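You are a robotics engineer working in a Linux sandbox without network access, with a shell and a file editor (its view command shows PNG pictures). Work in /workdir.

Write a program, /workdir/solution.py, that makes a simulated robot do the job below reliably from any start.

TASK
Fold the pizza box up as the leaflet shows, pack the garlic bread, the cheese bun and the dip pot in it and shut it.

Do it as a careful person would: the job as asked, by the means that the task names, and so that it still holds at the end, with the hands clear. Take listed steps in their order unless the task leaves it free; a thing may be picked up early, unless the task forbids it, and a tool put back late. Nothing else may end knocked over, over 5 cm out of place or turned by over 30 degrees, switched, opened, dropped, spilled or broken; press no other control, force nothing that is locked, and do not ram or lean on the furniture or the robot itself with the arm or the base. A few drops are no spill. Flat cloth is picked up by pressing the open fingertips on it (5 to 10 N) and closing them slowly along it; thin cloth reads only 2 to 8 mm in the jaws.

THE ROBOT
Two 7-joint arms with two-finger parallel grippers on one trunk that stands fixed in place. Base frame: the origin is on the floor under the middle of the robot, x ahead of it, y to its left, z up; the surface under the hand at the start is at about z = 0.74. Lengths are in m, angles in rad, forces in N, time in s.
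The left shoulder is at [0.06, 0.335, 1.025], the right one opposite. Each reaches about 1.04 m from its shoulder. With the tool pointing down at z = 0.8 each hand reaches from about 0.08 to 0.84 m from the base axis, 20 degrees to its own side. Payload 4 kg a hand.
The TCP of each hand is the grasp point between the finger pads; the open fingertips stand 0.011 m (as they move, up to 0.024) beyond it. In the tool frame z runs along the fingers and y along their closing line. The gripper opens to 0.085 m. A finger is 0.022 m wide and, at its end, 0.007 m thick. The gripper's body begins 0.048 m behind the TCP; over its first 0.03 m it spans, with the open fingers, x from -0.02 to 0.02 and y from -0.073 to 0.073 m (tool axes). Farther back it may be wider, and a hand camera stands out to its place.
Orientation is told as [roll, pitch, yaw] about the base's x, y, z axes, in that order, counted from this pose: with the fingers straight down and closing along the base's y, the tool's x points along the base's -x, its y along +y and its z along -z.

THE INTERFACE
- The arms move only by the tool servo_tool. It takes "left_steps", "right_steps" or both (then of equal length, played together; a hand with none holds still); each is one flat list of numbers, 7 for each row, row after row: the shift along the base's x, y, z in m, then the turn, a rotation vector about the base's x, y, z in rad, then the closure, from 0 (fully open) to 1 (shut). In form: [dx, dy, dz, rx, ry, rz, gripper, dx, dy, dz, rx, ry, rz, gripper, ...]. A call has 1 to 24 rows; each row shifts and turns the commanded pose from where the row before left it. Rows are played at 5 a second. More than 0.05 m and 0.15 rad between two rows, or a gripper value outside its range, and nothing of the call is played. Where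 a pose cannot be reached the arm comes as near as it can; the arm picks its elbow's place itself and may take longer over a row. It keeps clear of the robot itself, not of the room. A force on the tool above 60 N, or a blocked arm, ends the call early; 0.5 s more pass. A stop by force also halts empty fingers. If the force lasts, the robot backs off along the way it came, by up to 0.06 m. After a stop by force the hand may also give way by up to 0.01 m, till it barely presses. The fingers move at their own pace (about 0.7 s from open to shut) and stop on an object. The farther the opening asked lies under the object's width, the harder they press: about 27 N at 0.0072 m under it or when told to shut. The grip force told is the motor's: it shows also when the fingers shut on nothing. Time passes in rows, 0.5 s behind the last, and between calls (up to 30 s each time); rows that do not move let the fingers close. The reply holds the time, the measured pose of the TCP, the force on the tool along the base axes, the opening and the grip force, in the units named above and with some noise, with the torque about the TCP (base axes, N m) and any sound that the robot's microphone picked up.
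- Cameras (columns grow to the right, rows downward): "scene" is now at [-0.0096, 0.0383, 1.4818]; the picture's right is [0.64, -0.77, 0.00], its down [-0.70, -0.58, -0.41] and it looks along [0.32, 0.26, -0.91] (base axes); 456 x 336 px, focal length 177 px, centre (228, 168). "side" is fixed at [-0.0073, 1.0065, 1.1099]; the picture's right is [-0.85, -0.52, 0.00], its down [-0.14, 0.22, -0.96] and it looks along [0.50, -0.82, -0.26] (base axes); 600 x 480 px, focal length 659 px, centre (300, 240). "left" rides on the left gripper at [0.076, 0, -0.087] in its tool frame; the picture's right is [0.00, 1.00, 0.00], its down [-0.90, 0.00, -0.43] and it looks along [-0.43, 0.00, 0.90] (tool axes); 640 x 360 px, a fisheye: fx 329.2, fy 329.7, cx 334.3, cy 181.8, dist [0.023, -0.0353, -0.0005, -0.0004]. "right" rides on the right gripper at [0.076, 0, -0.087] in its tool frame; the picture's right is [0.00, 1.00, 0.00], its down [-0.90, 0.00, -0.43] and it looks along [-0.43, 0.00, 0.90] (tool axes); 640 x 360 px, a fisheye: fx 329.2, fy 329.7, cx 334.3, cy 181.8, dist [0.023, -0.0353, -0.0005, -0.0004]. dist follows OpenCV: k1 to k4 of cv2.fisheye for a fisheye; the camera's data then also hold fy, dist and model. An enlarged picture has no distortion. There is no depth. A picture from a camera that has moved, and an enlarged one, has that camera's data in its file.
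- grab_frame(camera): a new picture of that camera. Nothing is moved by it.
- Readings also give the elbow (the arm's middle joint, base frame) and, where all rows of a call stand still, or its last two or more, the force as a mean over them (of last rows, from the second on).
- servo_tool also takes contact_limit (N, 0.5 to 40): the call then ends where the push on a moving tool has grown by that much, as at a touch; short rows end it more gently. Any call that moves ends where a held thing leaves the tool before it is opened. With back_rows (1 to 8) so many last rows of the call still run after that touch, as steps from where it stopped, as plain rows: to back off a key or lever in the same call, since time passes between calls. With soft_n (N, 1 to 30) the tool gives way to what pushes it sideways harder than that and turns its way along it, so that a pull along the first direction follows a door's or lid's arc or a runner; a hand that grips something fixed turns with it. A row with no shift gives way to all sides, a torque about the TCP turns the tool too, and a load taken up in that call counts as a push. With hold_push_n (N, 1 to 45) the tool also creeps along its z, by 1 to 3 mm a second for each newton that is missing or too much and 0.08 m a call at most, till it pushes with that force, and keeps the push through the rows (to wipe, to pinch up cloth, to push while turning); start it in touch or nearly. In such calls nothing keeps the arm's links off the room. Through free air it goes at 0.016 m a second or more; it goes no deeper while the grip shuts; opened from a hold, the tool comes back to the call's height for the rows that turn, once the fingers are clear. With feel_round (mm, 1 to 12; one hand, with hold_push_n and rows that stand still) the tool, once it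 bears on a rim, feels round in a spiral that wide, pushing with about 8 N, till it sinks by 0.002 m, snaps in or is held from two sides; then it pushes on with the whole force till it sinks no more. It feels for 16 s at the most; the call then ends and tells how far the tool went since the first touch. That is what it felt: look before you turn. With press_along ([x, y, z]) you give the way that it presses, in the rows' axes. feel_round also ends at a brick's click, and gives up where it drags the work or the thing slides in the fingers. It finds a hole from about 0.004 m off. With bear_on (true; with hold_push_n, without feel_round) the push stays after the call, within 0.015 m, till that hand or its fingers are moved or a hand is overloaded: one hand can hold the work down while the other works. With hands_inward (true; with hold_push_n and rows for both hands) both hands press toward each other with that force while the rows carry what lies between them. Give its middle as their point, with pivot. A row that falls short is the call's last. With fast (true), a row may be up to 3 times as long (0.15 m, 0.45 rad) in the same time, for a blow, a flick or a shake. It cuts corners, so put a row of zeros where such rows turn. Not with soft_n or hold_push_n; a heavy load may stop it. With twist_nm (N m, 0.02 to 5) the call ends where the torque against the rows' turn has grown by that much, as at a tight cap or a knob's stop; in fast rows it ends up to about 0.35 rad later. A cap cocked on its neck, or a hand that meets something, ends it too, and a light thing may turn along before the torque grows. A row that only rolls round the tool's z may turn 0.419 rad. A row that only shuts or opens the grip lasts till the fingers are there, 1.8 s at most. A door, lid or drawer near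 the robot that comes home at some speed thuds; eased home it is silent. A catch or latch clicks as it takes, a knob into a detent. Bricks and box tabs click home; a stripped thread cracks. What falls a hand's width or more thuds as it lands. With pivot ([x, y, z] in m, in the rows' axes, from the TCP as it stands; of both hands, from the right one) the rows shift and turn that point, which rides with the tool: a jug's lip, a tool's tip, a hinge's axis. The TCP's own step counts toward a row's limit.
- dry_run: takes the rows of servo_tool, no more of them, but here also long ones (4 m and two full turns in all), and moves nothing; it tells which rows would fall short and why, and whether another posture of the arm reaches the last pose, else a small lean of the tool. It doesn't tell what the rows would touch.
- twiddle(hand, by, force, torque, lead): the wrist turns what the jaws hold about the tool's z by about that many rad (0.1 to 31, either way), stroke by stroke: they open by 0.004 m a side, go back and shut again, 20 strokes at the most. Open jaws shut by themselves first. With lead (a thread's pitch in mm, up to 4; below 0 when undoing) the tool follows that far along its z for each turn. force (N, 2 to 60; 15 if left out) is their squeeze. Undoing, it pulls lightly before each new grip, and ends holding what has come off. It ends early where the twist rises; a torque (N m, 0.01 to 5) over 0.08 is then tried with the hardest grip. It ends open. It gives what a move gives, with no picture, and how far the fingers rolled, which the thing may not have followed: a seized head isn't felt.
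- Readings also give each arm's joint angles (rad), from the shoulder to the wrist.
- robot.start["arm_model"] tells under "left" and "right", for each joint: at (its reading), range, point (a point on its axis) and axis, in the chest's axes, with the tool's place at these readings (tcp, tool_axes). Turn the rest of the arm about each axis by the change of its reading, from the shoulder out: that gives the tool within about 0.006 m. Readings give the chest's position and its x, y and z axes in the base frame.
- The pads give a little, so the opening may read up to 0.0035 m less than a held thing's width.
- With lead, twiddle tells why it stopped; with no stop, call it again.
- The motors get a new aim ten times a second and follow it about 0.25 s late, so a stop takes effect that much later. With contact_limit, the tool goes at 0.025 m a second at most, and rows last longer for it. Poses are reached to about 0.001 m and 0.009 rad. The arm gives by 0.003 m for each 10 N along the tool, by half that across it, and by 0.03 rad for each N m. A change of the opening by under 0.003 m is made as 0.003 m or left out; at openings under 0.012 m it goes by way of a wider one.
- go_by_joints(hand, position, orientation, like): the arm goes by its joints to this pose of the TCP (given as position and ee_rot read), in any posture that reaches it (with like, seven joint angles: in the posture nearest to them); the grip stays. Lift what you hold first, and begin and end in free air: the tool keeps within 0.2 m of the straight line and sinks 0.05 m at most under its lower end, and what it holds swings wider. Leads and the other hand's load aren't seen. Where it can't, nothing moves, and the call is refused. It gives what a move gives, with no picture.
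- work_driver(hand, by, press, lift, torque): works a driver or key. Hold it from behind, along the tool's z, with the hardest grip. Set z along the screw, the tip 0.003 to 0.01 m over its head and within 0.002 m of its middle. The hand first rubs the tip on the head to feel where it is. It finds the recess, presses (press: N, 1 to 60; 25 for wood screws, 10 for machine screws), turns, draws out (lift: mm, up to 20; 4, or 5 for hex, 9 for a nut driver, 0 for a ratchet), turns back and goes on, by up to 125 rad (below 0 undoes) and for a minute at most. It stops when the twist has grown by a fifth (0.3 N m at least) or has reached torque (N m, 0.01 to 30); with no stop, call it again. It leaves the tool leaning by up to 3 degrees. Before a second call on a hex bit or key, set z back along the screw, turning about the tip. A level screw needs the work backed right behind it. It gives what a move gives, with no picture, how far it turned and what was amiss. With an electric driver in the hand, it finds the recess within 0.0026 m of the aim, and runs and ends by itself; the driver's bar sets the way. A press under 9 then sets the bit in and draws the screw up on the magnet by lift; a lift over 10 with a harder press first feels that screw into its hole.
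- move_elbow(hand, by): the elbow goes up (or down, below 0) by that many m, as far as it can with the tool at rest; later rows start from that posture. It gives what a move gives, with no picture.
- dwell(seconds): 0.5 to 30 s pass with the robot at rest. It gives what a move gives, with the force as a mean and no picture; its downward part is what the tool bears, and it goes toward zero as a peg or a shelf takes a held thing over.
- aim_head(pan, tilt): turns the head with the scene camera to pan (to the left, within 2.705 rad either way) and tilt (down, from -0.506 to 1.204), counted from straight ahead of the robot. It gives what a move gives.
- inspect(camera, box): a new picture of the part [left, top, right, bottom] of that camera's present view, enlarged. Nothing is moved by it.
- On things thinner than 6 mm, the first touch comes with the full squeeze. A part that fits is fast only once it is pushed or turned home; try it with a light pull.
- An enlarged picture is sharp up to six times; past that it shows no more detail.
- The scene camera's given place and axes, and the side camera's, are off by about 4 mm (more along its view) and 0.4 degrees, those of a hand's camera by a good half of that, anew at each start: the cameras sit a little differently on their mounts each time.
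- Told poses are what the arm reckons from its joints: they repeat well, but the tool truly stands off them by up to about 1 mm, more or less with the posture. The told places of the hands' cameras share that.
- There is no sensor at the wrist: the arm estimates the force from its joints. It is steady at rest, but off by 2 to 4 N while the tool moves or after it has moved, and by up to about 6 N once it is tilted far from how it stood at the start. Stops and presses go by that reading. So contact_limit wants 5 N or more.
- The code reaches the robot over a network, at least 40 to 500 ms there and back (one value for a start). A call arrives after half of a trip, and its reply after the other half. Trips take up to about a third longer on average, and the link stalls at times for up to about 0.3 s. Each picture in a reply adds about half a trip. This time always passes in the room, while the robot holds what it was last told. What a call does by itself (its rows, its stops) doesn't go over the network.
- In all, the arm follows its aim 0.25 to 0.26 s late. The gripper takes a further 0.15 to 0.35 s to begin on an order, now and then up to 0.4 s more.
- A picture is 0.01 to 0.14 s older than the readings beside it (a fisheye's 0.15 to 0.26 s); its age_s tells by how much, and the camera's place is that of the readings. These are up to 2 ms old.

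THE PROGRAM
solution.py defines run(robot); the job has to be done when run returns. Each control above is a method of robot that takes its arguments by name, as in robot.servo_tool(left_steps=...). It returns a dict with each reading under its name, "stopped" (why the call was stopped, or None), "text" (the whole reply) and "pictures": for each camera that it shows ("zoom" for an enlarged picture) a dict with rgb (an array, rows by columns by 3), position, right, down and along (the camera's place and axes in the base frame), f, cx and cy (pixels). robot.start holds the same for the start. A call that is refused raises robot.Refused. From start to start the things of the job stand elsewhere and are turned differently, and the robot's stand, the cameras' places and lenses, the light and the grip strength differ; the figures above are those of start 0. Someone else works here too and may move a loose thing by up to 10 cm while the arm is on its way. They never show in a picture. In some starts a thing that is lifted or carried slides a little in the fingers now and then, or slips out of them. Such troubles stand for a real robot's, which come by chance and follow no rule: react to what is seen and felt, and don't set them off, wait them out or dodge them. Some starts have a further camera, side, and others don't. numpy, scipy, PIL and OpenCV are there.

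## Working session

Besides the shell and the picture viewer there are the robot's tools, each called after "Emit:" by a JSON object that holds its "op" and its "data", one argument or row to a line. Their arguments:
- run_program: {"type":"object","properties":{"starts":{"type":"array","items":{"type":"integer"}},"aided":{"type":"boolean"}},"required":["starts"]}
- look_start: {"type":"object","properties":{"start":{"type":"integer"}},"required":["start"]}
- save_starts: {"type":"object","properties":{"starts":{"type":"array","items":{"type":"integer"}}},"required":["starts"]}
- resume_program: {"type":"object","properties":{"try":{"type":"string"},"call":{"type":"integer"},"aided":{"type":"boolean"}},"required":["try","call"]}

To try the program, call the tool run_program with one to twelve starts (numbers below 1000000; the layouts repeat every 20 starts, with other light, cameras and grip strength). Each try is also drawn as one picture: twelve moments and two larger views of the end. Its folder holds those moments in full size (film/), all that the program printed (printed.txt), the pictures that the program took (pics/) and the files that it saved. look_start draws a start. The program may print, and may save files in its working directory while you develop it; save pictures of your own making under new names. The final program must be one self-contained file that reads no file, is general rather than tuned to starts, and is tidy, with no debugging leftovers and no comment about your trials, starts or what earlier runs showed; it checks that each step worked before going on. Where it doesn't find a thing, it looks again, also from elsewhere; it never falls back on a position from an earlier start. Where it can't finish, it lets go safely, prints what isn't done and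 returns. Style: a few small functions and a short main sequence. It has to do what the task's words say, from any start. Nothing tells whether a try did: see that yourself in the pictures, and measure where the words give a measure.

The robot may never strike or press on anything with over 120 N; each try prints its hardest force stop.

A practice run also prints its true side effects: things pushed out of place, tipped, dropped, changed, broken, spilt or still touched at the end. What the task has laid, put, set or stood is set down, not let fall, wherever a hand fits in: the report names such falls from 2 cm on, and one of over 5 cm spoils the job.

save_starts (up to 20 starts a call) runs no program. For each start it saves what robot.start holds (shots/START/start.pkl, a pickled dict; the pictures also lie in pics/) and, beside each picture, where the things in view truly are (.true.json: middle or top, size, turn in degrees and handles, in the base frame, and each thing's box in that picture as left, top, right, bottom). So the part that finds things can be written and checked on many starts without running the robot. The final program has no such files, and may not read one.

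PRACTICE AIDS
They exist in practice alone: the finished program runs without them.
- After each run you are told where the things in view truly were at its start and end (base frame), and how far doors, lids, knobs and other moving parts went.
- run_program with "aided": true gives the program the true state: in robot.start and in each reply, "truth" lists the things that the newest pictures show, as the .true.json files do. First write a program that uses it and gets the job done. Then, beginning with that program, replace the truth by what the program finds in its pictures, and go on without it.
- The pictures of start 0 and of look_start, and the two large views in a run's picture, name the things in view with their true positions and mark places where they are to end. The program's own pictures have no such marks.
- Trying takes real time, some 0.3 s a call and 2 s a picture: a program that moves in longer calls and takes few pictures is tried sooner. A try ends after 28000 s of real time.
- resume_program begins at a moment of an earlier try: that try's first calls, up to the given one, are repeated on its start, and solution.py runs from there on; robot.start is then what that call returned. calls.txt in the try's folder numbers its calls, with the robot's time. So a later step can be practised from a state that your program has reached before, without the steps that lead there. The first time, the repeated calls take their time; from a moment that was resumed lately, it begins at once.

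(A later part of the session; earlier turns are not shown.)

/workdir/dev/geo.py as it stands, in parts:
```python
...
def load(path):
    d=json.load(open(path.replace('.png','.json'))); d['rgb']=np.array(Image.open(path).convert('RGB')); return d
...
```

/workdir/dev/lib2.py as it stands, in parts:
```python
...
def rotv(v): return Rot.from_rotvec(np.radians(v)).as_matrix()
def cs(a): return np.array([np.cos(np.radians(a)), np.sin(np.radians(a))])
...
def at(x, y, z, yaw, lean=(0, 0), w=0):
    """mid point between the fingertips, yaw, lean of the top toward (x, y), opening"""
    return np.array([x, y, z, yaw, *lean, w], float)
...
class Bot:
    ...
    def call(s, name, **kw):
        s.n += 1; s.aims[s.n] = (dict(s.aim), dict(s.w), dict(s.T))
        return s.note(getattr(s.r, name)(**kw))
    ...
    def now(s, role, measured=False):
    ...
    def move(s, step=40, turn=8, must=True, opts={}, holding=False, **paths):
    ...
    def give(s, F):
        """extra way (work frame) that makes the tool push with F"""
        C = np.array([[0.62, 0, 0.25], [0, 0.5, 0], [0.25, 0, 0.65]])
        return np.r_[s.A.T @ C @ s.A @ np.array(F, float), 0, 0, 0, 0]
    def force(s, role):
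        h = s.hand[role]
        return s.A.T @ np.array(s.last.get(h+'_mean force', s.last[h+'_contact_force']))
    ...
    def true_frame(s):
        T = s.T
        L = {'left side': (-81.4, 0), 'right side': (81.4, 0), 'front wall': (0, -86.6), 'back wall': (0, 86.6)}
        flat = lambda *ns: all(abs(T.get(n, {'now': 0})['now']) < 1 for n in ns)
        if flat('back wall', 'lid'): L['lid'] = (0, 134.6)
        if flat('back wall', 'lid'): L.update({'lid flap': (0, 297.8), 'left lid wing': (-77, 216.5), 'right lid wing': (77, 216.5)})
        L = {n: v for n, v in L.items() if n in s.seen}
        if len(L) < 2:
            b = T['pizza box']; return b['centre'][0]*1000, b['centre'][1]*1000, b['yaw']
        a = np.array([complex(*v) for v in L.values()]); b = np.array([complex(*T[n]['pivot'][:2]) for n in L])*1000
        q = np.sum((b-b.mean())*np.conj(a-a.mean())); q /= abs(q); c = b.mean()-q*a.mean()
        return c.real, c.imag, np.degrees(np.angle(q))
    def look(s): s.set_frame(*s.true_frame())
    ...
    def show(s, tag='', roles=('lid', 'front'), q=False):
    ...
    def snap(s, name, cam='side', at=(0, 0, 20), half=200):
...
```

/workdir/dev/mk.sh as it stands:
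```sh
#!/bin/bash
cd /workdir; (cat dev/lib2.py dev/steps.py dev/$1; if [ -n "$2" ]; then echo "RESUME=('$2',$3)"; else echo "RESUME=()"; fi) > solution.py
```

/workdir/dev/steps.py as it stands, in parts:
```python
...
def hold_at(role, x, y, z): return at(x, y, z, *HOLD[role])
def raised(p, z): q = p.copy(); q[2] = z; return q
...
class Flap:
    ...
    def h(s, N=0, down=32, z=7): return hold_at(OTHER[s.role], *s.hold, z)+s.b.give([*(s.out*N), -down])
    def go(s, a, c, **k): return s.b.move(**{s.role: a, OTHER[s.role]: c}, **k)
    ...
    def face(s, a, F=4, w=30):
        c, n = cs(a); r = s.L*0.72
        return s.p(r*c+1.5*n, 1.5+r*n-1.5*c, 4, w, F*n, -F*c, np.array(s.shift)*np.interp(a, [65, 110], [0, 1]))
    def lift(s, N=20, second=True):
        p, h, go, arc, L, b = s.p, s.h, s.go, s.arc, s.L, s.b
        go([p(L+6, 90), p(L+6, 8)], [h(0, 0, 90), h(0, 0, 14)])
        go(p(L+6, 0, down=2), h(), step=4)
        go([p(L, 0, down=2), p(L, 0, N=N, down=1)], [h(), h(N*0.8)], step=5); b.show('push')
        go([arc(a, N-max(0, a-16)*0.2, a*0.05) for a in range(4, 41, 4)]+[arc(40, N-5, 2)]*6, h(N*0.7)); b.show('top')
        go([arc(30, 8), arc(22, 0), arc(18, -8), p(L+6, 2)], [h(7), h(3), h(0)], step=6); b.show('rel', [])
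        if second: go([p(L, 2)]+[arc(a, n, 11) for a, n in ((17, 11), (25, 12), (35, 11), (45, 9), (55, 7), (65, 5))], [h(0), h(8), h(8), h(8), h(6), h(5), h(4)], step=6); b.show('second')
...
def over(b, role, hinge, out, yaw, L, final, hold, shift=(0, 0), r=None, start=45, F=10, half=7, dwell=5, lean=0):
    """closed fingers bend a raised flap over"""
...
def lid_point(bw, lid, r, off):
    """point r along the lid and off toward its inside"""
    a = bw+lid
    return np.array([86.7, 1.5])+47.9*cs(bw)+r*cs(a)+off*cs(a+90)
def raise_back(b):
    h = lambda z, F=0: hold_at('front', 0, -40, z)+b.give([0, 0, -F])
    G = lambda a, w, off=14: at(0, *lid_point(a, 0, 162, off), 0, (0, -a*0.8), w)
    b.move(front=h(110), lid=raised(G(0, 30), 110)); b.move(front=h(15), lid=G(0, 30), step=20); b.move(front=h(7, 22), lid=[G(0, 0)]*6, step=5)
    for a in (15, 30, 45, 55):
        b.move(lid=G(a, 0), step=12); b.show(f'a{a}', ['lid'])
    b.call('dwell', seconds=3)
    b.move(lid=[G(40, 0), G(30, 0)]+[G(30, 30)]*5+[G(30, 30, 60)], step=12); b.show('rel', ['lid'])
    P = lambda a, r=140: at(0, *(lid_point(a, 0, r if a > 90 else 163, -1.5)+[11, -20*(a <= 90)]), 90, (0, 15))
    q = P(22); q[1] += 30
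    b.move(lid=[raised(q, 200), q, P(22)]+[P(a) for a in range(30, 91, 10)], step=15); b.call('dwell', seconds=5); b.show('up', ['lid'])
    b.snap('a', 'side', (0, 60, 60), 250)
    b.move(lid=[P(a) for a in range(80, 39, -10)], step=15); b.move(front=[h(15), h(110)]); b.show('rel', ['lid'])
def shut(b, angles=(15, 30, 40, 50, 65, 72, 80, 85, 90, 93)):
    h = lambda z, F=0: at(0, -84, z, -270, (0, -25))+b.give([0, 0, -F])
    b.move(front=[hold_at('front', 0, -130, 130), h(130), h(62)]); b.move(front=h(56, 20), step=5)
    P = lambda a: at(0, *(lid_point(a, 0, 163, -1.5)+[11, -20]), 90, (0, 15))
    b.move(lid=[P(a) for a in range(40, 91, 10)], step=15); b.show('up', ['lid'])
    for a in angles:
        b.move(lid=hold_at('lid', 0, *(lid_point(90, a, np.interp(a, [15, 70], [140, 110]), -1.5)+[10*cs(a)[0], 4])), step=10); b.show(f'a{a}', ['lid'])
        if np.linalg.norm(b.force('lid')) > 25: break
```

Emit:
{"op": "resume_program", "data": {
  "try": "043_start8",
  "call": 236,
  "aided": true
}}

```text
start 8: the program ran to its end; ended at 565 s after 20 calls; force stops 0; side effects: bread box flap is still touched; picture: runs/044_start8/film.png
truly, at the start (base frame, m): pizza box middle [0.463, 0.09, 0.741], turned -174.0 degrees; garlic bread middle [0.236, 0.094, 0.751], turned -81.0 degrees; pizza box inside top [0.463, 0.089, 0.743], turned -174.0 degrees; cheese bun middle [0.253, -0.045, 0.753], turned 25.0 degrees; dip pot middle [0.229, -0.185, 0.753], turned 29.0 degrees; pizza box left front ear middle [0.555, 0.214, 0.741], turned to -0.0 degrees (shut 90.0, open 0.0); pizza box front wall middle [0.451, 0.2, 0.741], turned to -0.0 degrees (shut 90.0, open 0.0); pizza box wall top middle [0.448, 0.228, 0.741], turned to -0.0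 degrees (shut 90.0, open 0.0); pizza box inner wall middle [0.445, 0.254, 0.741], turned to 0.0 degrees (shut 90.0, open 0.0); pizza box left side middle [0.568, 0.102, 0.741], turned to 0.0 degrees (shut 90.0, open 0.0); pizza box lid flap middle [0.498, -0.225, 0.741], turned to 0.0 degrees (shut 90.0, open 0.0); pizza box right front ear middle [0.346, 0.19, 0.741], turned to -0.0 degrees (shut 90.0, open 0.0); pizza box lid middle [0.487, -0.125, 0.741], turned to 0.0 degrees (shut 90.0, open 0.0); pizza box right side middle [0.358, 0.079, 0.741], turned to 0.0 degrees (shut 90.0, open 0.0); pizza box left lid wing middle [0.582, -0.117, 0.741], turned to 0.0 degrees (shut 90.0, open 0.0); pizza box right lid wing middle [0.392, -0.138, 0.741], turned to 0.0 degrees (shut 90.0, open 0.0)
truly, at the end (base frame, m): pizza box middle [0.46, 0.132, 0.742], turned -177.0 degrees; garlic bread middle [0.236, 0.094, 0.751], turned -81.0 degrees; cheese bun middle [0.253, -0.045, 0.753], turned 25.0 degrees; dip pot middle [0.229, -0.185, 0.753], turned 29.0 degrees; pizza box lid flap middle [0.461, 0.131, 0.931], turned to 29.8 degrees (shut 90.0, open 0.0); pizza box wall top middle [0.456, 0.215, 0.79], turned to 89.6 degrees (shut 90.0, open 0.0); pizza box front wall middle [0.455, 0.218, 0.766], turned to 89.4 degrees (shut 90.0, open 0.0); pizza box inner wall middle [0.456, 0.211, 0.766], turned to 89.5 degrees (shut 90.0, open 0.0); pizza box lid middle [0.464, 0.069, 0.854], turned to 58.1 degrees (shut 90.0, open 0.0); pizza box right lid wing middle [0.388, 0.082, 0.846], turned to 94.5 degrees (shut 90.0, open 0.0); pizza box left lid wing middle [0.538, 0.091, 0.846], turned to 97.5 degrees (shut 90.0, open 0.0); pizza box left side middle [0.542, 0.136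, 0.766], turned to 89.9 degrees (shut 90.0, open 0.0); pizza box right side middle [0.379, 0.127, 0.766], turned to 89.2 degrees (shut 90.0, open 0.0); pizza box right back ear middle [0.411, 0.044, 0.766], turned to 88.1 degrees (shut 90.0, open 0.0); pizza box left back ear middle [0.52, 0.051, 0.766], turned to 89.4 degrees (shut 90.0, open 0.0); pizza box back wall middle [0.466, 0.035, 0.763], turned to 64.8 degrees (shut 90.0, open 0.0)
truly, parts that move: pizza box left front ear turns from 90 (shut) to 0 (open) degrees: -0 at the start, -0 to -0 on the way, -0 at the end; pizza box front wall turns from 90 (shut) to 0 (open) degrees: -0 at the start, -0 to 89.4 on the way, 89.4 at the end; pizza box wall top turns from 90 (shut) to 0 (open) degrees: -0 at the start, -0 to 89.6 on the way, 89.6 at the end; pizza box inner wall turns from 90 (shut) to 0 (open) degrees: 0 at the start, 0 to 89.5 on the way, 89.5 at the end; pizza box left side turns from 90 (shut) to 0 (open) degrees: 0 at the start, 0 to 89.9 on the way, 89.9 at the end; pizza box lid flap turns from 90 (shut) to 0 (open) degrees: 0 at the start, -1.4 to 95.2 on the way, 29.8 at the end; pizza box right front ear turns from 90 (shut) to 0 (open) degrees: -0 at the start, -0 to -0 on the way, -0 at the end; pizza box lid turns from 90 (shut) to 0 (open) degrees: 0 at the start, 0 to 88.4 on the way, 58.1 at the end
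#239 a60 L[ -1.4  -7.5 112.9] F[0 1 1] o0 box[-0.2 -3. ] 0.1d t0 bw=90 flw=98 l=56 lf=82 nlw=95
#240 a65 L[ -1.1 -10.6 102.7] F[0 2 0] o0 box[-0.3 -3.3] 0.4d t0 bw=90 flw=98 l=61 lf=82 nlw=95
#241 a70 L[ -0.6 -12.6  93.3] F[0 1 0] o0 box[-0.3 -3.3] 0.4d t0 bw=90 flw=98 l=66 lf=82 nlw=94
#242 a75 L[ -1.4 -16.3  83.4] F[1 1 1] o0 box[-0.8 -4. ] 0.0d t0 bw=90 flw=98 l=72 lf=82 nlw=94
#245 a80 L[ -0.4 -19.4  76. ] F[1 1 4] o0 box[ 0.1 -5. ] 0.1d t0 bw=90 flw=98 l=76 lf=78 nlw=94
#246 a85 L[ -0.2 -22.2  67.3] F[ 1 -1  1] o0 box[ 0.7 -7. ] 0.1d t0 bw=90 flw=98 l=82 lf=62 nlw=94
#247 a90 L[ -0.6 -22.7  59.9] F[1 4 8] o0 box[ 0.4 -7. ] 0.3d t0 bw=91 flw=98 l=86 lf=35 nlw=94
#248 a93 L[ -0.3 -23.2  56.7] F[-1  5 11] o0 box[ 0.7 -7.2] 0.3d t0 bw=90 flw=98 l=88 lf=6 nlw=94
#249 a96 L[  0.6 -24.9  56.7] F[-3  5 19] o0 box[ 1.8 -9.2] 0.3d t0 bw=91 flw=98 l=88 lf=1 nlw=94
#253 rel L[ -1.5 -24.4 200.3] F[-1  1 -1] o0 F[   0.4 -158.2  100.3] F[0 0 1] o0 box[ 0.4 -9. ] 0.2d t0 bw=77 flw=98 l=58 lf=29 nlw=94
#254 rel L[ -1.5 -24.3 200.2] F[ 0  1 -1] o0 F[   0.4 -158.2  100.2] F[0 0 1] o0 box[ 0.4 -9. ] 0.2d t0 bw=77 flw=98 l=58 lf=30 nlw=94
```

```bash
cd /workdir && python3 - <<'EOF'
s=open('dev/steps.py').read()
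s=s.replace("at(0, *lid_point(a, 0, 162, off), 0, (0, -a*0.8), w)","at(0, *lid_point(a, 0, 160, off), 0, (0, -a*1.1-12), w)").replace("for a in (15, 30, 45, 55):","for a in (15, 30, 42):").replace("[G(40, 0), G(30, 0)]+[G(30, 30)]*5+[G(30, 30, 60)]","[G(30, 0), G(20, 0)]+[G(20, 30)]*5+[G(20, 30, 70)]")
s=s.replace("""    q = P(22); q[1] += 30
    b.move(lid=[raised(q, 200), q, P(22)]+[P(a) for a in range(30, 91, 10)], step=15)""","""    q = P(10); q[1] += 30
    b.move(lid=[raised(q, 200), q, P(10)]+[P(a) for a in range(20, 91, 10)], step=15)""")
s=s.replace("""        if np.linalg.norm(b.force('lid')) > 25: break""","""        if np.linalg.norm(b.force('lid')) > 25: break
        if a == 50: b.move(front=[h(65), at(0, -200, 100, -270, (0, -25))], step=10)""")
open('dev/steps.py','w').write(s)
EOF
cat > dev/e14.py <<'EOF'
def main(b):
    b.watch = ('bw', 'l', 'flw', 'nlw', 'lf')
    b.move(front=hold_at('front', 0, 100, 120)); b.move(lid=at(0, 350, 120, 0))
    over(b, 'lid', (0, 297.8), (0, 1), 0, 39, 174, (0, 150), F=6); b.look()
    b.move(front=hold_at('front', 0, -20, 120))
    raise_back(b); b.look()
    shut(b, (15, 30, 40, 50, 65, 72, 80, 85, 90, 93, 96))
    b.call('dwell', seconds=5)
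    b.snap('b', 'scene', (0, 0, 60), 150)
    b.move(lid=raised(b.now('lid'), 200), step=5); b.show('rel')
    b.call('dwell', seconds=5); b.show('rel')
    b.snap('c', 'side', (0, 30, 60), 180)
EOF
dev/mk.sh e14.py 043_start8 211
```

```text
(no output)
```

Emit:
{"op": "resume_program", "data": {
  "try": "043_start8",
  "call": 211,
  "aided": true
}}

```text
start 8: the program ran to its end; ended at 585 s after 49 calls; force stops 0; side effects: none; picture: runs/045_start8/film.png
truly, at the start (base frame, m): pizza box middle [0.463, 0.09, 0.741], turned -174.0 degrees; garlic bread middle [0.236, 0.094, 0.751], turned -81.0 degrees; pizza box inside top [0.463, 0.089, 0.743], turned -174.0 degrees; cheese bun middle [0.253, -0.045, 0.753], turned 25.0 degrees; dip pot middle [0.229, -0.185, 0.753], turned 29.0 degrees; pizza box left front ear middle [0.555, 0.214, 0.741], turned to -0.0 degrees (shut 90.0, open 0.0); pizza box front wall middle [0.451, 0.2, 0.741], turned to -0.0 degrees (shut 90.0, open 0.0); pizza box wall top middle [0.448, 0.228, 0.741], turned to -0.0 degrees (shut 90.0, open 0.0); pizza box inner wall middle [0.445, 0.254, 0.741], turned to 0.0 degrees (shut 90.0, open 0.0); pizza box left side middle [0.568, 0.102, 0.741], turned to 0.0 degrees (shut 90.0, open 0.0); pizza box lid flap middle [0.498, -0.225, 0.741], turned to 0.0 degrees (shut 90.0, open 0.0); pizza box right front ear middle [0.346, 0.19, 0.741], turned to -0.0 degrees (shut 90.0, open 0.0); pizza box lid middle [0.487, -0.125, 0.741], turned to 0.0 degrees (shut 90.0, open 0.0); pizza box right side middle [0.358, 0.079, 0.741], turned to 0.0 degrees (shut 90.0, open 0.0); pizza box left lid wing middle [0.582, -0.117, 0.741], turned to 0.0 degrees (shut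 90.0, open 0.0); pizza box right lid wing middle [0.392, -0.138, 0.741], turned to 0.0 degrees (shut 90.0, open 0.0)
truly, at the end (base frame, m): pizza box middle [0.459, 0.131, 0.741], turned -177.0 degrees; garlic bread middle [0.236, 0.094, 0.751], turned -81.0 degrees; pizza box inside top [0.459, 0.13, 0.743], turned -177.0 degrees; cheese bun middle [0.253, -0.045, 0.753], turned 25.0 degrees; dip pot middle [0.229, -0.185, 0.753], turned 29.0 degrees; pizza box lid flap middle [0.462, 0.08, 0.925], turned to 102.5 degrees (shut 90.0, open 0.0); pizza box wall top middle [0.454, 0.215, 0.79], turned to 89.6 degrees (shut 90.0, open 0.0); pizza box lid middle [0.465, 0.039, 0.857], turned to 55.7 degrees (shut 90.0, open 0.0); pizza box front wall middle [0.454, 0.218, 0.766], turned to 89.4 degrees (shut 90.0, open 0.0); pizza box right lid wing middle [0.388, 0.053, 0.855], turned to 94.5 degrees (shut 90.0, open 0.0); pizza box left lid wing middle [0.538, 0.062, 0.855], turned to 97.6 degrees (shut 90.0, open 0.0); pizza box inner wall middle [0.455, 0.211, 0.766], turned to 89.5 degrees (shut 90.0, open 0.0); pizza box right side middle [0.378, 0.126, 0.766], turned to 89.5 degrees (shut 90.0, open 0.0); pizza box left side middle [0.541, 0.136, 0.766], turned to 89.9 degrees (shut 90.0, open 0.0); pizza box right back ear middle [0.41, 0.044, 0.766], turned to 88.3 degrees (shut 90.0, open 0.0); pizza box left back ear middle [0.519, 0.051, 0.766], turned to 89.0 degrees (shut 90.0, open 0.0)
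truly, parts that move: pizza box left front ear turns from 90 (shut) to 0 (open) degrees: -0 at the start, -0 to -0 on the way, -0 at the end; pizza box front wall turns from 90 (shut) to 0 (open) degrees: -0 at the start, -0 to 89.4 on the way, 89.4 at the end; pizza box wall top turns from 90 (shut) to 0 (open) degrees: -0 at the start, -0 to 89.6 on the way, 89.6 at the end; pizza box inner wall turns from 90 (shut) to 0 (open) degrees: 0 at the start, 0 to 89.5 on the way, 89.5 at the end; pizza box left side turns from 90 (shut) to 0 (open) degrees: 0 at the start, 0 to 89.9 on the way, 89.9 at the end; pizza box lid flap turns from 90 (shut) to 0 (open) degrees: 0 at the start, 0 to 172 on the way, 102.5 at the end; pizza box right front ear turns from 90 (shut) to 0 (open) degrees: -0 at the start, -0 to -0 on the way, -0 at the end; pizza box lid turns from 90 (shut) to 0 (open) degrees: 0 at the start, -1.6 to 92.2 on the way, 55.7 at the end
#218 over L[ -1.3 274.9   5.7] F[0 2 8] o0 F[ -1.  151.1   6.7] F[-2 -5 24] o0 box[0.2 0. ] -0.0d t0 flw=98 lf=172 nlw=95
#220 done box[-0.4 -0.5] -0.0d t0 flw=98 lf=103 nlw=95
#225 a15 L[ -1.3 283.2  68.1] F[ 2  0 -2] o3 box[0.  0.4] 0.0d t0 bw=9 flw=98 l=8 lf=102 nlw=95
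#226 a30 L[ -1.  258.6 116.5] F[ 2 -2 -4] o3 box[0.  0.4] 0.0d t0 bw=20 flw=98 l=13 lf=102 nlw=95
#227 a42 L[ -1.  230.  150.4] F[ 1 -3 -5] o3 box[0.  0.4] 0.0d t0 bw=34 flw=98 l=11 lf=103 nlw=95
#229 rel L[ -0.6 258.1 137.1] F[ 0  0 -2] o30 box[0.  0.4] 0.0d t0 bw=9 flw=98 l=-2 lf=103 nlw=95
#233 up L[ -1.3  97.9 192.2] F[0 1 0] o0 box[0.  0.4] 0.0d t0 bw=83 flw=98 l=10 lf=103 nlw=95
#237 rel L[ -1.1 259.  115.2] F[ 1  1 -1] o0 box[-0.5 -0.3] 0.3d t0 bw=83 flw=98 lf=103 nlw=95
#241 up L[ -0.6  98.6 192.8] F[0 2 0] o0 box[ 0.2 -1.8] 0.0d t1 bw=83 flw=98 l=7 lf=103 nlw=95
#242 a15 L[ -0.5  60.7 189.2] F[ 2  2 -1] o0 box[ 0.2 -1.8] 0.0d t2 bw=90 flw=98 l=11 lf=103 nlw=95
#243 a30 L[ -1.   29.7 167.7] F[ 0  2 -1] o0 box[ 0.1 -1.6] 0.0d t1 bw=90 flw=98 l=27 lf=103 nlw=95
#244 a40 L[ -0.4  13.  151. ] F[1 2 2] o0 box[ 0.1 -1.6] 0.0d t0 bw=90 flw=98 l=37 lf=103 nlw=95
#245 a50 L[ -0.5   0.1 132.4] F[0 1 0] o0 box[ 0.1 -1.6] 0.0d t0 bw=90 flw=98 l=47 lf=103 nlw=95
#247 a65 L[ -0.5 -11.8 102.1] F[0 0 1] o0 box[ 0.6 -4.5] -0.1d t0 bw=90 flw=98 l=61 lf=103 nlw=94
#248 a72 L[ -0.8 -15.4  88.3] F[2 0 2] o0 box[ 0.6 -4.8] -0.1d t0 bw=90 flw=98 l=69 lf=103 nlw=94
#249 a80 L[ -0.8 -20.8  73.1] F[1 1 0] o0 box[ 0.7 -6.5] -0.1d t0 bw=90 flw=98 l=78 lf=103 nlw=94
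#250 a85 L[ -0.8 -23.2  64.3] F[2 1 0] o0 box[ 0.5 -7.5] 0.0d t0 bw=90 flw=98 l=84 lf=102 nlw=94
#251 a90 L[ -1.  -24.3  54.3] F[0 1 0] o0 box[ 0.5 -7.5] 0.0d t0 bw=90 flw=98 l=90 lf=102 nlw=94
#252 a93 L[ -0.6 -25.1  50.7] F[-1  3  4] o0 box[ 0.8 -8. ] -0.1d t0 bw=90 flw=98 l=92 lf=103 nlw=94
#253 a96 L[ -0.1 -25.6  50.4] F[-3  4 12] o0 box[ 1.3 -8.5] -0.1d t0 bw=91 flw=98 l=92 lf=103 nlw=94
#258 rel L[ -0.6 -25.1 200.1] F[1 2 0] o0 F[   0.1 -198.4  100.2] F[ 0  1 -1] o0 box[ 0.4 -8.3] -0.2d t0 bw=77 flw=98 l=56 lf=102 nlw=94
#259 rel L[ -0.6 -25.  199.8] F[1 2 0] o0 F[   0.1 -198.4  100.2] F[ 0  2 -1] o0 box[ 0.4 -8.3] -0.2d t0 bw=77 flw=98 l=56 lf=102 nlw=94
```

```bash
cd /workdir
cat > dev/e15.py <<'EOF'
def main(b):
    b.watch = ('bw', 'l', 'flw', 'nlw', 'lf')
    for s in (-1, 1):
        b.move(front=hold_at('front', -s*44, 100, 120), lid=at(b.now('lid')[0], 350, 120, 90))
        b.move(lid=at(s*100, 350, 120, 90)); b.move(lid=at(s*100, 240, 120, 90))
        f = Flap(b, 'lid', (s*77, 230), (s, 0), 90, 39, (-s*44, 230), (0, 0)); f.lift()
        f.go([f.face(a) for a in (75, 90)], f.h(3, 25), step=8); b.show('90', [])
        f.go([f.face(a, 0) for a in (70, 50, 35)]+[raised(f.face(35, 0), 90)], f.h(0, 20), step=15)
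        b.move(front=[f.h(0, 0), f.h(0, 0, 90)]); b.show('half', []); b.look()
    b.move(front=hold_at('front', 0, 100, 120)); b.move(lid=at(0, 350, 120, 0))
    f = Flap(b, 'lid', (0, 297.8), (0, 1), 0, 39, (0, 170)); f.lift()
    f.go([f.face(a) for a in (75, 90, 105, 120)], f.h(3, 25), step=8)
    f.go([f.face(a, 0) for a in (105, 90, 70, 50)]+[raised(f.face(50, 0), 90)], f.h(0, 20), step=15)
    b.move(front=[f.h(0, 0), f.h(0, 0, 90)]); b.show('half', []); b.look()
    over(b, 'lid', (0, 297.8), (0, 1), 0, 39, 174, (0, 150), F=6); b.look()
    b.move(front=hold_at('front', 0, -20, 120))
    raise_back(b); b.look()
    b.snap('b', 'side', (0, 120, 60), 250); b.show('end')
EOF
dev/mk.sh e15.py 040_start8 141
```

```text
(no output)
```

Emit:
{"op": "resume_program", "data": {
  "try": "040_start8",
  "call": 141,
  "aided": true
}}

```text
start 8: the program ran to its end; ended at 412 s after 60 calls; force stops 0; side effects: bread box lid is still touched; picture: runs/046_start8/film.png
truly, at the start (base frame, m): pizza box middle [0.463, 0.09, 0.741], turned -174.0 degrees; garlic bread middle [0.236, 0.094, 0.751], turned -81.0 degrees; pizza box inside top [0.463, 0.089, 0.743], turned -174.0 degrees; cheese bun middle [0.253, -0.045, 0.753], turned 25.0 degrees; dip pot middle [0.229, -0.185, 0.753], turned 29.0 degrees; pizza box left front ear middle [0.555, 0.214, 0.741], turned to -0.0 degrees (shut 90.0, open 0.0); pizza box front wall middle [0.451, 0.2, 0.741], turned to -0.0 degrees (shut 90.0, open 0.0); pizza box wall top middle [0.448, 0.228, 0.741], turned to -0.0 degrees (shut 90.0, open 0.0); pizza box inner wall middle [0.445, 0.254, 0.741], turned to 0.0 degrees (shut 90.0, open 0.0); pizza box left side middle [0.568, 0.102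, 0.741], turned to 0.0 degrees (shut 90.0, open 0.0); pizza box lid flap middle [0.498, -0.225, 0.741], turned to 0.0 degrees (shut 90.0, open 0.0); pizza box right front ear middle [0.346, 0.19, 0.741], turned to -0.0 degrees (shut 90.0, open 0.0); pizza box lid middle [0.487, -0.125, 0.741], turned to 0.0 degrees (shut 90.0, open 0.0); pizza box right side middle [0.358, 0.079, 0.741], turned to 0.0 degrees (shut 90.0, open 0.0); pizza box left lid wing middle [0.582, -0.117, 0.741], turned to 0.0 degrees (shut 90.0, open 0.0); pizza box right lid wing middle [0.392, -0.138, 0.741], turned to 0.0 degrees (shut 90.0, open 0.0)
truly, at the end (base frame, m): pizza box middle [0.463, 0.123, 0.742], turned -177.0 degrees; garlic bread middle [0.236, 0.094, 0.751], turned -81.0 degrees; pizza box inside top [0.463, 0.122, 0.743], turned -177.0 degrees; cheese bun middle [0.253, -0.045, 0.753], turned 25.0 degrees; dip pot middle [0.229, -0.185, 0.753], turned 29.0 degrees; pizza box lid flap middle [0.475, -0.114, 0.885], turned to 101.3 degrees (shut 90.0, open 0.0); pizza box wall top middle [0.459, 0.207, 0.79], turned to 89.6 degrees (shut 90.0, open 0.0); pizza box lid middle [0.472, -0.065, 0.822], turned to 0.2 degrees (shut 90.0, open 0.0); pizza box inner wall middle [0.459, 0.203, 0.766], turned to 89.5 degrees (shut 90.0, open 0.0); pizza box front wall middle [0.459, 0.21, 0.766], turned to 89.4 degrees (shut 90.0, open 0.0); pizza box right front ear middle [0.406, 0.204, 0.766], turned to 89.6 degrees (shut 90.0, open 0.0); pizza box left front ear middle [0.511, 0.209, 0.766], turned to 89.6 degrees (shut 90.0, open 0.0); pizza box left lid wing middle [0.563, -0.055, 0.834], turned to 43.0 degrees (shut 90.0, open 0.0); pizza box right lid wing middle [0.382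, -0.064, 0.834], turned to 42.5 degrees (shut 90.0, open 0.0); pizza box right side middle [0.381, 0.119, 0.766], turned to 89.2 degrees (shut 90.0, open 0.0); pizza box left side middle [0.545, 0.127, 0.766], turned to 89.9 degrees (shut 90.0, open 0.0)
truly, parts that move: pizza box left front ear turns from 90 (shut) to 0 (open) degrees: -0 at the start, -0 to 89.6 on the way, 89.6 at the end; pizza box front wall turns from 90 (shut) to 0 (open) degrees: -0 at the start, -0 to 89.4 on the way, 89.4 at the end; pizza box wall top turns from 90 (shut) to 0 (open) degrees: -0 at the start, -0 to 89.7 on the way, 89.6 at the end; pizza box inner wall turns from 90 (shut) to 0 (open) degrees: 0 at the start, 0 to 89.5 on the way, 89.5 at the end; pizza box left side turns from 90 (shut) to 0 (open) degrees: 0 at the start, 0 to 89.9 on the way, 89.9 at the end; pizza box lid flap turns from 90 (shut) to 0 (open) degrees: 0 at the start, 0 to 172 on the way, 101.3 at the end; pizza box right front ear turns from 90 (shut) to 0 (open) degrees: -0 at the start, -0 to 89.6 on the way, 89.6 at the end; pizza box lid turns from 90 (shut) to 0 (open) degrees: 0 at the start, -1.5 to 11.8 on the way, 0.2 at the end
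#148 push L[-76.3 229.3   5.9] F[-16  -1  -1] o78 F[ 42.2 230.3   6.6] F[ 7 -5 31] o0 box[-0.6  0.2] 0.4d t0 nlw=4
#149 top L[-65.9 230.1  29.6] F[-10   1   1] o78 F[ 42.5 230.6   6.6] F[ 6 -6 31] o0 box[-0.7  0.7] 0.5d t0 nlw=42
#150 rel box[-0.7  0.7] 0.5d t0 nlw=19
#151 second L[-73.9 229.6  27.2] F[-6  0  1] o41 F[ 42.8 230.8   6.6] F[ 1 -6 29] o0 box[-0.7  0.7] 0.5d t0 nlw=62
#152 90 box[-0.7  0.7] 0.5d t0 nlw=86
#154 half box[-0.7  0.1] 0.5d t0 nlw=43
#160 push L[ 76.8 230.    2.7] F[15 -1  1] o78 F[-45.9 231.3   6.5] F[-11 -10  33] o0 box[0.1 0.1] -0.0d t0 nlw=43
#161 top L[ 67.9 230.6  27.3] F[12  0  1] o78 F[-46.2 231.8   6.5] F[-10 -10  33] o0 box[-0.1  0.8] -0.1d t0 flw=38 nlw=43
#162 rel box[-0.1  0.8] -0.1d t0 flw=17 nlw=43
#163 second L[ 74.  229.7  27.1] F[ 6  2 -1] o41 F[-46.1 231.9   6.5] F[ -4 -11  36] o0 box[-0.1  0.8] -0.1d t0 flw=63 nlw=43
#164 90 box[-0.1  0.8] -0.1d t0 flw=87 nlw=43
#166 half box[0.1 0.4] -0.0d t0 flw=43 nlw=43
#171 push L[ -0.5 297.9   3.1] F[ 0 13  2] o78 F[ -1.3 171.7   6.5] F[ -2 -18  38] o0 box[0. 0.] 0.0d t0 flw=43 nlw=43
#172 top L[ -0.7 289.3  27.2] F[ 0 11  2] o78 F[ -1.3 171.7   6.4] F[ -2 -18  37] o0 box[0. 0.] 0.0d t0 flw=43 lf=38 nlw=43
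#173 rel box[0. 0.] 0.0d t0 flw=43 lf=17 nlw=43
#174 second L[  0.4 293.5  25.4] F[ 1  4 -1] o40 F[ -1.3 171.7   6.6] F[ -1 -10  35] o0 box[0. 0.] 0.0d t0 flw=43 lf=66 nlw=43
#177 half box[0. 0.] 0.0d t0 flw=43 lf=59 nlw=43
#181 over L[ -0.6 274.6   5.8] F[2 1 8] o0 F[ -1.6 151.9   6.7] F[-2 -4 21] o0 box[0. 0.] 0.0d t0 flw=43 lf=172 nlw=43
#183 done box[-0.7 -0.3] -0.1d t0 flw=43 lf=101 nlw=43
#188 a15 L[ -0.5 283.6  67.9] F[ 1 -1 -2] o3 box[0.1 0.1] -0.1d t0 flw=43 l=7 lf=102 nlw=43
#189 a30 L[ -0.3 259.3 116.1] F[ 2 -4 -4] o3 box[0.1 0.1] -0.1d t0 flw=43 l=11 lf=102 nlw=43
#190 a42 L[ -1.  230.6 150.5] F[ 3 -4 -6] o3 box[-0.3  0.4] -0.2d t0 flw=43 l=11 lf=103 nlw=43
#192 rel L[  0.1 257.9 138.5] F[-1 -1 -1] o30 box[0.1 0.4] -0.1d t0 flw=43 l=-2 lf=101 nlw=43
#196 up L[  0.1  98.8 192.3] F[ 1  2 -2] o0 box[0.5 0.4] -0.0d t0 flw=43 l=10 lf=101 nlw=43
#200 rel L[  0.3 259.6 115.4] F[0 0 0] o0 box[  0.1 -16. ] -0.0d t0 flw=43 lf=101 nlw=42
#201 end L[  0.3 275.6 115.4] F[0 0 0] o0 F[ -0.1 -22.4 110.5] F[ 1  0 -1] o0 box[0. 0.] 0.0d t0 flw=43 lf=101 nlw=42
```

```bash
cd /workdir && python3 - <<'EOF'
s=open('dev/lib2.py').read()
s=s.replace("        L = {n: v for n, v in L.items() if n in s.seen}","        L = {n: v for n, v in L.items() if n in s.seen and T[n]['pivot'][2] < 0.7445}")
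open('dev/lib2.py','w').write(s)
EOF
cat >> dev/steps.py <<'EOF'
def pose_from(tip, closing, up, w, near):
    c = np.array(closing, float); c /= np.linalg.norm(c)
    u = np.array(up, float); u -= c*(u @ c); u /= np.linalg.norm(u)
    lean = u[:2]/np.sinc(np.arccos(u[2])/np.pi)*180/np.pi
    k = rotv([-lean[1], lean[0], 0]).T @ c
    yaw = near+(np.degrees(np.arctan2(k[1], k[0]))-90-near+90) % 180-90
    return at(*tip, yaw, lean, w)
def straddle(bw, l, x, dip, r=112, lean=20):
    """inner finger on the lid, outer pad at x and dip below the lid's outer face"""
    n = np.r_[0, cs(bw+l-90)]; w = 76; up = np.r_[0, cs(90-lean)]
    c = np.array([np.sqrt(w*w-dip*dip), 0, 0])-n*dip
    A = np.r_[x-c[0], lid_point(bw, l, r, -1.5)]+n*(1.5+11*np.linalg.norm(np.cross(n, up)))
    return pose_from(A+c/2, c, up, w, 90)
EOF
cat > dev/e16.py <<'EOF'
def main(b):
    b.watch = ('bw', 'l', 'flw', 'nlw', 'lf')
    h = lambda z, F=0: at(0, -84, z, -270, (0, -25))+b.give([0, 0, -F])
    b.move(front=[hold_at('front', 0, -130, 130), h(130), h(62)]); b.move(front=h(56, 20), step=5)
    P = lambda a: at(0, *(lid_point(a, 0, 163, -1.5)+[11, -20]), 90, (0, 15))
    b.move(lid=[P(a) for a in range(40, 91, 10)], step=15); b.show('up', ['lid'])
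    b.move(lid=[straddle(90, l, 118, d, r) for l, d, r in ((5, 0, 140), (15, 5, 135), (25, 15, 125), (33, 30, 115))], step=10); b.show('V')
    b.snap('a', 'side', (0, 30, 80), 180)
    W = lambda l, x, r=115: at(x, *lid_point(90, l, r, 23), 0, (-15, 5))
    b.move(front=[h(65), at(-20, -170, 130, -270, (0, -25)), at(-140, -120, 150, 0, (-15, 0)), W(33, -130)], step=25); b.show('near')
    for x in (105, 92, 84, 80, 77):
        b.move(lid=straddle(90, 33, x, 30, 115), front=W(33, -x-11), step=6); b.show(f'x{x}')
    b.snap('b', 'side', (0, 30, 80), 180); b.snap('s', 'scene', (0, 30, 80), 180)
    for l in (40, 48, 56, 64, 72):
        b.move(lid=straddle(90, l, 77, 30, 115), front=W(l, -88), step=6); b.show(f'l{l}')
        if np.linalg.norm(b.force('lid')) > 25: break
    b.snap('c', 'side', (0, 30, 80), 180)
EOF
dev/mk.sh e16.py 046_start8 200
```

```text
(no output)
```

Emit:
{"op": "resume_program", "data": {
  "try": "046_start8",
  "call": 200,
  "aided": true
}}

```text
start 8: the program ran to its end; ended at 454 s after 24 calls; force stops 0; side effects: bread box lid is still touched; picture: runs/047_start8/film.png
truly, at the start (base frame, m): pizza box middle [0.463, 0.09, 0.741], turned -174.0 degrees; garlic bread middle [0.236, 0.094, 0.751], turned -81.0 degrees; pizza box inside top [0.463, 0.089, 0.743], turned -174.0 degrees; cheese bun middle [0.253, -0.045, 0.753], turned 25.0 degrees; dip pot middle [0.229, -0.185, 0.753], turned 29.0 degrees; pizza box left front ear middle [0.555, 0.214, 0.741], turned to -0.0 degrees (shut 90.0, open 0.0); pizza box front wall middle [0.451, 0.2, 0.741], turned to -0.0 degrees (shut 90.0, open 0.0); pizza box wall top middle [0.448, 0.228, 0.741], turned to -0.0 degrees (shut 90.0, open 0.0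); pizza box inner wall middle [0.445, 0.254, 0.741], turned to 0.0 degrees (shut 90.0, open 0.0); pizza box left side middle [0.568, 0.102, 0.741], turned to 0.0 degrees (shut 90.0, open 0.0); pizza box lid flap middle [0.498, -0.225, 0.741], turned to 0.0 degrees (shut 90.0, open 0.0); pizza box right front ear middle [0.346, 0.19, 0.741], turned to -0.0 degrees (shut 90.0, open 0.0); pizza box lid middle [0.487, -0.125, 0.741], turned to 0.0 degrees (shut 90.0, open 0.0); pizza box right side middle [0.358, 0.079, 0.741], turned to 0.0 degrees (shut 90.0, open 0.0); pizza box left lid wing middle [0.582, -0.117, 0.741], turned to 0.0 degrees (shut 90.0, open 0.0); pizza box right lid wing middle [0.392, -0.138, 0.741], turned to 0.0 degrees (shut 90.0, open 0.0)
truly, at the end (base frame, m): pizza box middle [0.269, 0.306, 0.767], turned -123.0 degrees; garlic bread middle [0.236, 0.094, 0.751], turned -81.0 degrees; pizza box inside top [0.27, 0.305, 0.769], turned -123.0 degrees; cheese bun middle [0.253, -0.045, 0.753], turned 25.0 degrees; dip pot middle [0.229, -0.185, 0.753], turned 29.0 degrees; pizza box right lid wing middle [0.374, 0.117, 0.818], turned to 36.3 degrees (shut 90.0, open 0.0); pizza box lid flap middle [0.464, 0.157, 0.884], turned to 101.3 degrees (shut 90.0, open 0.0); pizza box lid middle [0.428, 0.193, 0.823], turned to 12.9 degrees (shut 90.0, open 0.0); pizza box right back ear middle [0.311, 0.212, 0.77], turned to 89.3 degrees (shut 90.0, open 0.0); pizza box back wall middle [0.36, 0.248, 0.765], turned to 32.3 degrees (shut 90.0, open 0.0); pizza box left lid wing middle [0.471, 0.269, 0.85], turned to 43.0 degrees (shut 90.0, open 0.0); pizza box left back ear middle [0.369, 0.303, 0.788], turned to 90.7 degrees (shut 90.0, open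 0.0); pizza box right side middle [0.226, 0.233, 0.777], turned to 89.2 degrees (shut 90.0, open 0.0); pizza box left side middle [0.313, 0.368, 0.805], turned to 89.9 degrees (shut 90.0, open 0.0); leaflet middle [0.732, 0.025, 0.873], turned -88.0 degrees; pizza box wall top middle [0.2, 0.339, 0.826], turned to 89.6 degrees (shut 90.0, open 0.0)
truly, parts that move: pizza box left front ear turns from 90 (shut) to 0 (open) degrees: -0 at the start, -0 to -0 on the way, -0 at the end; pizza box front wall turns from 90 (shut) to 0 (open) degrees: -0 at the start, -0 to 89.4 on the way, 89.4 at the end; pizza box wall top turns from 90 (shut) to 0 (open) degrees: -0 at the start, -0 to 89.7 on the way, 89.6 at the end; pizza box inner wall turns from 90 (shut) to 0 (open) degrees: 0 at the start, 0 to 89.5 on the way, 89.5 at the end; pizza box left side turns from 90 (shut) to 0 (open) degrees: 0 at the start, 0 to 89.9 on the way, 89.9 at the end; pizza box lid flap turns from 90 (shut) to 0 (open) degrees: 0 at the start, 0 to 172 on the way, 101.3 at the end; pizza box right front ear turns from 90 (shut) to 0 (open) degrees: -0 at the start, -0 to 89.6 on the way, 89.6 at the end; pizza box lid turns from 90 (shut) to 0 (open) degrees: 0 at the start, -1.5 to 30.2 on the way, 12.9 at the end
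#205 up L[ -0.1  98.7 192.4] F[ 0  2 -1] o0 box[ 0.  -1.6] -0.0d t1 bw=84 flw=43 l=7 lf=101 nlw=42
#206 V L[ 82.5  19.9 143.2] F[-1  0  1] o77 F[ -2.  -81.8  52.9] F[ 1  1 22] o0 box[ 0.1 -1.7] 0.0d t0 bw=84 flw=43 l=30 lf=101 nlw=42
#210 near L[ 82.9  19.5 143. ] F[ 0  0 -1] o76 F[-129.1    6.1  133.9] F[ 1  2 -1] o0 box[ -43.4 -139.6] 16.9d t0 bw=51 flw=43 l=13 lf=101 nlw=42
#211 x105 L[ 70.2  19.8 142.9] F[ 0  0 -1] o76 F[-114.2    5.8  133.8] F[ 0  2 -1] o0 box[ -46.5 -141.3] 15.8d t0 bw=51 flw=43 l=13 lf=101 nlw=42
#212 x92 L[ 57.1  19.5 142.7] F[ 0  0 -1] o76 F[-102.1    5.2  134. ] F[0 1 0] o0 box[ -51.7 -144.6] 17.3d t0 bw=51 flw=43 l=13 lf=101 nlw=40
#213 x84 L[ 49.   18.8 143.1] F[ 1  1 -1] o76 F[-93.8   5.5 134.4] F[-1  1  0] o0 box[ -57.6 -147.8] 19.5d t0 bw=50 flw=43 l=13 lf=101 nlw=40
#214 x80 L[ 45.3  19.1 142.9] F[ 0  0 -2] o76 F[-89.9   6.1 134.3] F[-1  1  1] o0 box[ -60.8 -149.4] 20.7d t0 bw=50 flw=43 l=13 lf=101 nlw=40
#215 x77 L[ 42.8  19.6 143. ] F[ 0  0 -1] o76 F[-86.8   5.8 133.5] F[-1  1  0] o0 box[ -62.9 -151. ] 21.9d t0 bw=49 flw=43 l=13 lf=101 nlw=40
#219 l40 L[ 42.    7.3 133.1] F[-1  1 -1] o77 F[-87.1  -3.7 123.7] F[0 1 0] o0 box[ -70.7 -155.6] 25.0d t0 bw=50 flw=43 l=13 lf=101 nlw=38
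#220 l48 L[ 41.4  -5.1 119.8] F[ 0  0 -2] o76 F[-86.7 -12.9 109.8] F[0 1 0] o0 box[ -99.2 -176.7] 31.4d t0 bw=44 flw=43 l=12 lf=101 nlw=37
#221 l56 L[ 42.5 -13.8 106.2] F[1 1 0] o76 F[-87.3 -20.2  94.9] F[1 1 0] o0 box[-116.8 -187.9] 36.0d t0 bw=40 flw=43 l=11 lf=101 nlw=36
#222 l64 L[ 41.7 -21.9  90.3] F[0 1 1] o76 F[-87.3 -25.5  79.8] F[0 1 0] o0 box[-142.8 -197.1] 41.3d t0 bw=35 flw=43 l=10 lf=101 nlw=36
#223 l72 L[ 41.8 -26.5  72.8] F[ 1  1 -1] o76 F[-87.2 -28.1  63.6] F[0 0 1] o0 box[-186.  -192.1] 54.2d t13 bw=32 flw=43 l=13 lf=101 nlw=36
```

```bash
cd /workdir
python3 - <<'EOF'
import json,glob
for s in (8,3,12):
    for t in json.load(open(f'/workdir/shots/{s}/pics/000_scene.true.json')) if isinstance(json.load(open(f'/workdir/shots/{s}/pics/000_scene.true.json')),list) else json.load(open(f'/workdir/shots/{s}/pics/000_scene.true.json'))['things']:
        if 'pizza' not in t['name']: print(s,t)
EOF
cat > dev/e17.py <<'EOF'
def main(b):
    b.watch = ('bw', 'l')
    b.move(lid=at(0, 380, 200, 0))
    b.move(front=at(-150, -100, 150, 0, w=85))
    hnd = b.hand['front']
    for name, W, goal in (('garlic bread', 42, (0, 48)), ('cheese bun', 54, (-36, -25)), ('dip pot', 50, (36, -25))):
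        t = b.T[name]; c = b.A.T @ (np.array(t['centre'])*1000-b.O)
        yaw = ((t['yaw']-b.yaw)*b.m+90) % 180-90 if W == 42 else 0
        if yaw > 30: yaw -= 180
        print(name, c, yaw)
        G = lambda z, w: at(c[0], c[1], z, yaw, w=w)
        b.move(front=G(110, W+20)); b.snap(name[:3], 'front'); b.move(front=G(8, W+20), step=20)
        b.call('dwell', seconds=1); f0 = b.force('front')
        for d in (-1, 0, 1, 2, 3, 4, 5):
            b.move(front=[G(8, W+6)]*3+[G(8, W-d)]*5)
            g = b.last[hnd+'_grasp_force']; print('  ask', W-d, 'open', b.last[hnd+'_opening'], 'grip', g)
            if g > 3.5: break
        b.move(front=G(90, W-d), step=15, holding=True); b.call('dwell', seconds=1); print('  F', b.force('front')-f0, b.last[hnd+'_grasp_force'], b.T[name]['centre'])
        y2 = 0 if yaw > -90 else -180
        H = lambda z, w: at(*goal, z, y2, w=w)
        b.move(front=H(90, W-d), step=25, holding=True); b.move(front=H(11.5, W-d), step=10, holding=True); b.show('down', ['front'])
        b.move(front=[H(11.5, W+8)]*5); b.move(front=H(110, W+8), step=20); b.show('up', ['front'])
    b.move(front=at(0, -200, 150, 0)); b.snap('z', 'scene', (0, 30, 20), 160)
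EOF
dev/mk.sh e17.py 046_start8 200
```

```text
8 {'name': 'garlic bread', 'centre': [0.236, 0.094, 0.751], 'size': [0.118, 0.042, 0.022], 'yaw': -81.0, 'tilt': 0, 'foot_top_z': [0.74, 0.762], 'box': [179, 189, 212, 207]}
8 {'name': 'cheese bun', 'centre': [0.253, -0.045, 0.753], 'size': [0.054, 0.054, 0.026], 'yaw': 25.0, 'tilt': 0, 'foot_top_z': [0.74, 0.766], 'box': [226, 183, 240, 197]}
8 {'name': 'dip pot', 'centre': [0.229, -0.185, 0.753], 'size': [0.05, 0.05, 0.027], 'yaw': 29.0, 'tilt': 0, 'foot_top_z': [0.74, 0.767], 'box': [265, 185, 279, 199]}
3 {'name': 'garlic bread', 'centre': [0.404, 0.215, 0.751], 'size': [0.118, 0.042, 0.022], 'yaw': -82.0, 'tilt': 0, 'foot_top_z': [0.74, 0.762], 'box': [130, 156, 162, 175]}
3 {'name': 'cheese bun', 'centre': [0.286, -0.094, 0.753], 'size': [0.054, 0.054, 0.026], 'yaw': 84.0, 'tilt': 0, 'foot_top_z': [0.74, 0.766], 'box': [224, 170, 238, 183]}
3 {'name': 'dip pot', 'centre': [0.315, -0.179, 0.753], 'size': [0.05, 0.05, 0.027], 'yaw': 63.0, 'tilt': 0, 'foot_top_z': [0.74, 0.767], 'box': [244, 157, 257, 170]}
12 {'name': 'garlic bread', 'centre': [0.308, 0.176, 0.751], 'size': [0.118, 0.042, 0.022], 'yaw': -97.0, 'tilt': 0, 'foot_top_z': [0.74, 0.762], 'box': [151, 183, 182, 195]}
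12 {'name': 'cheese bun', 'centre': [0.381, -0.257, 0.753], 'size': [0.054, 0.054, 0.026], 'yaw': 124.0, 'tilt': 0, 'foot_top_z': [0.74, 0.766], 'box': [262, 151, 274, 163]}
12 {'name': 'dip pot', 'centre': [0.282, -0.022, 0.753], 'size': [0.05, 0.05, 0.027], 'yaw': 155.0, 'tilt': 0, 'foot_top_z': [0.74, 0.767], 'box': [211, 180, 223, 192]}
```

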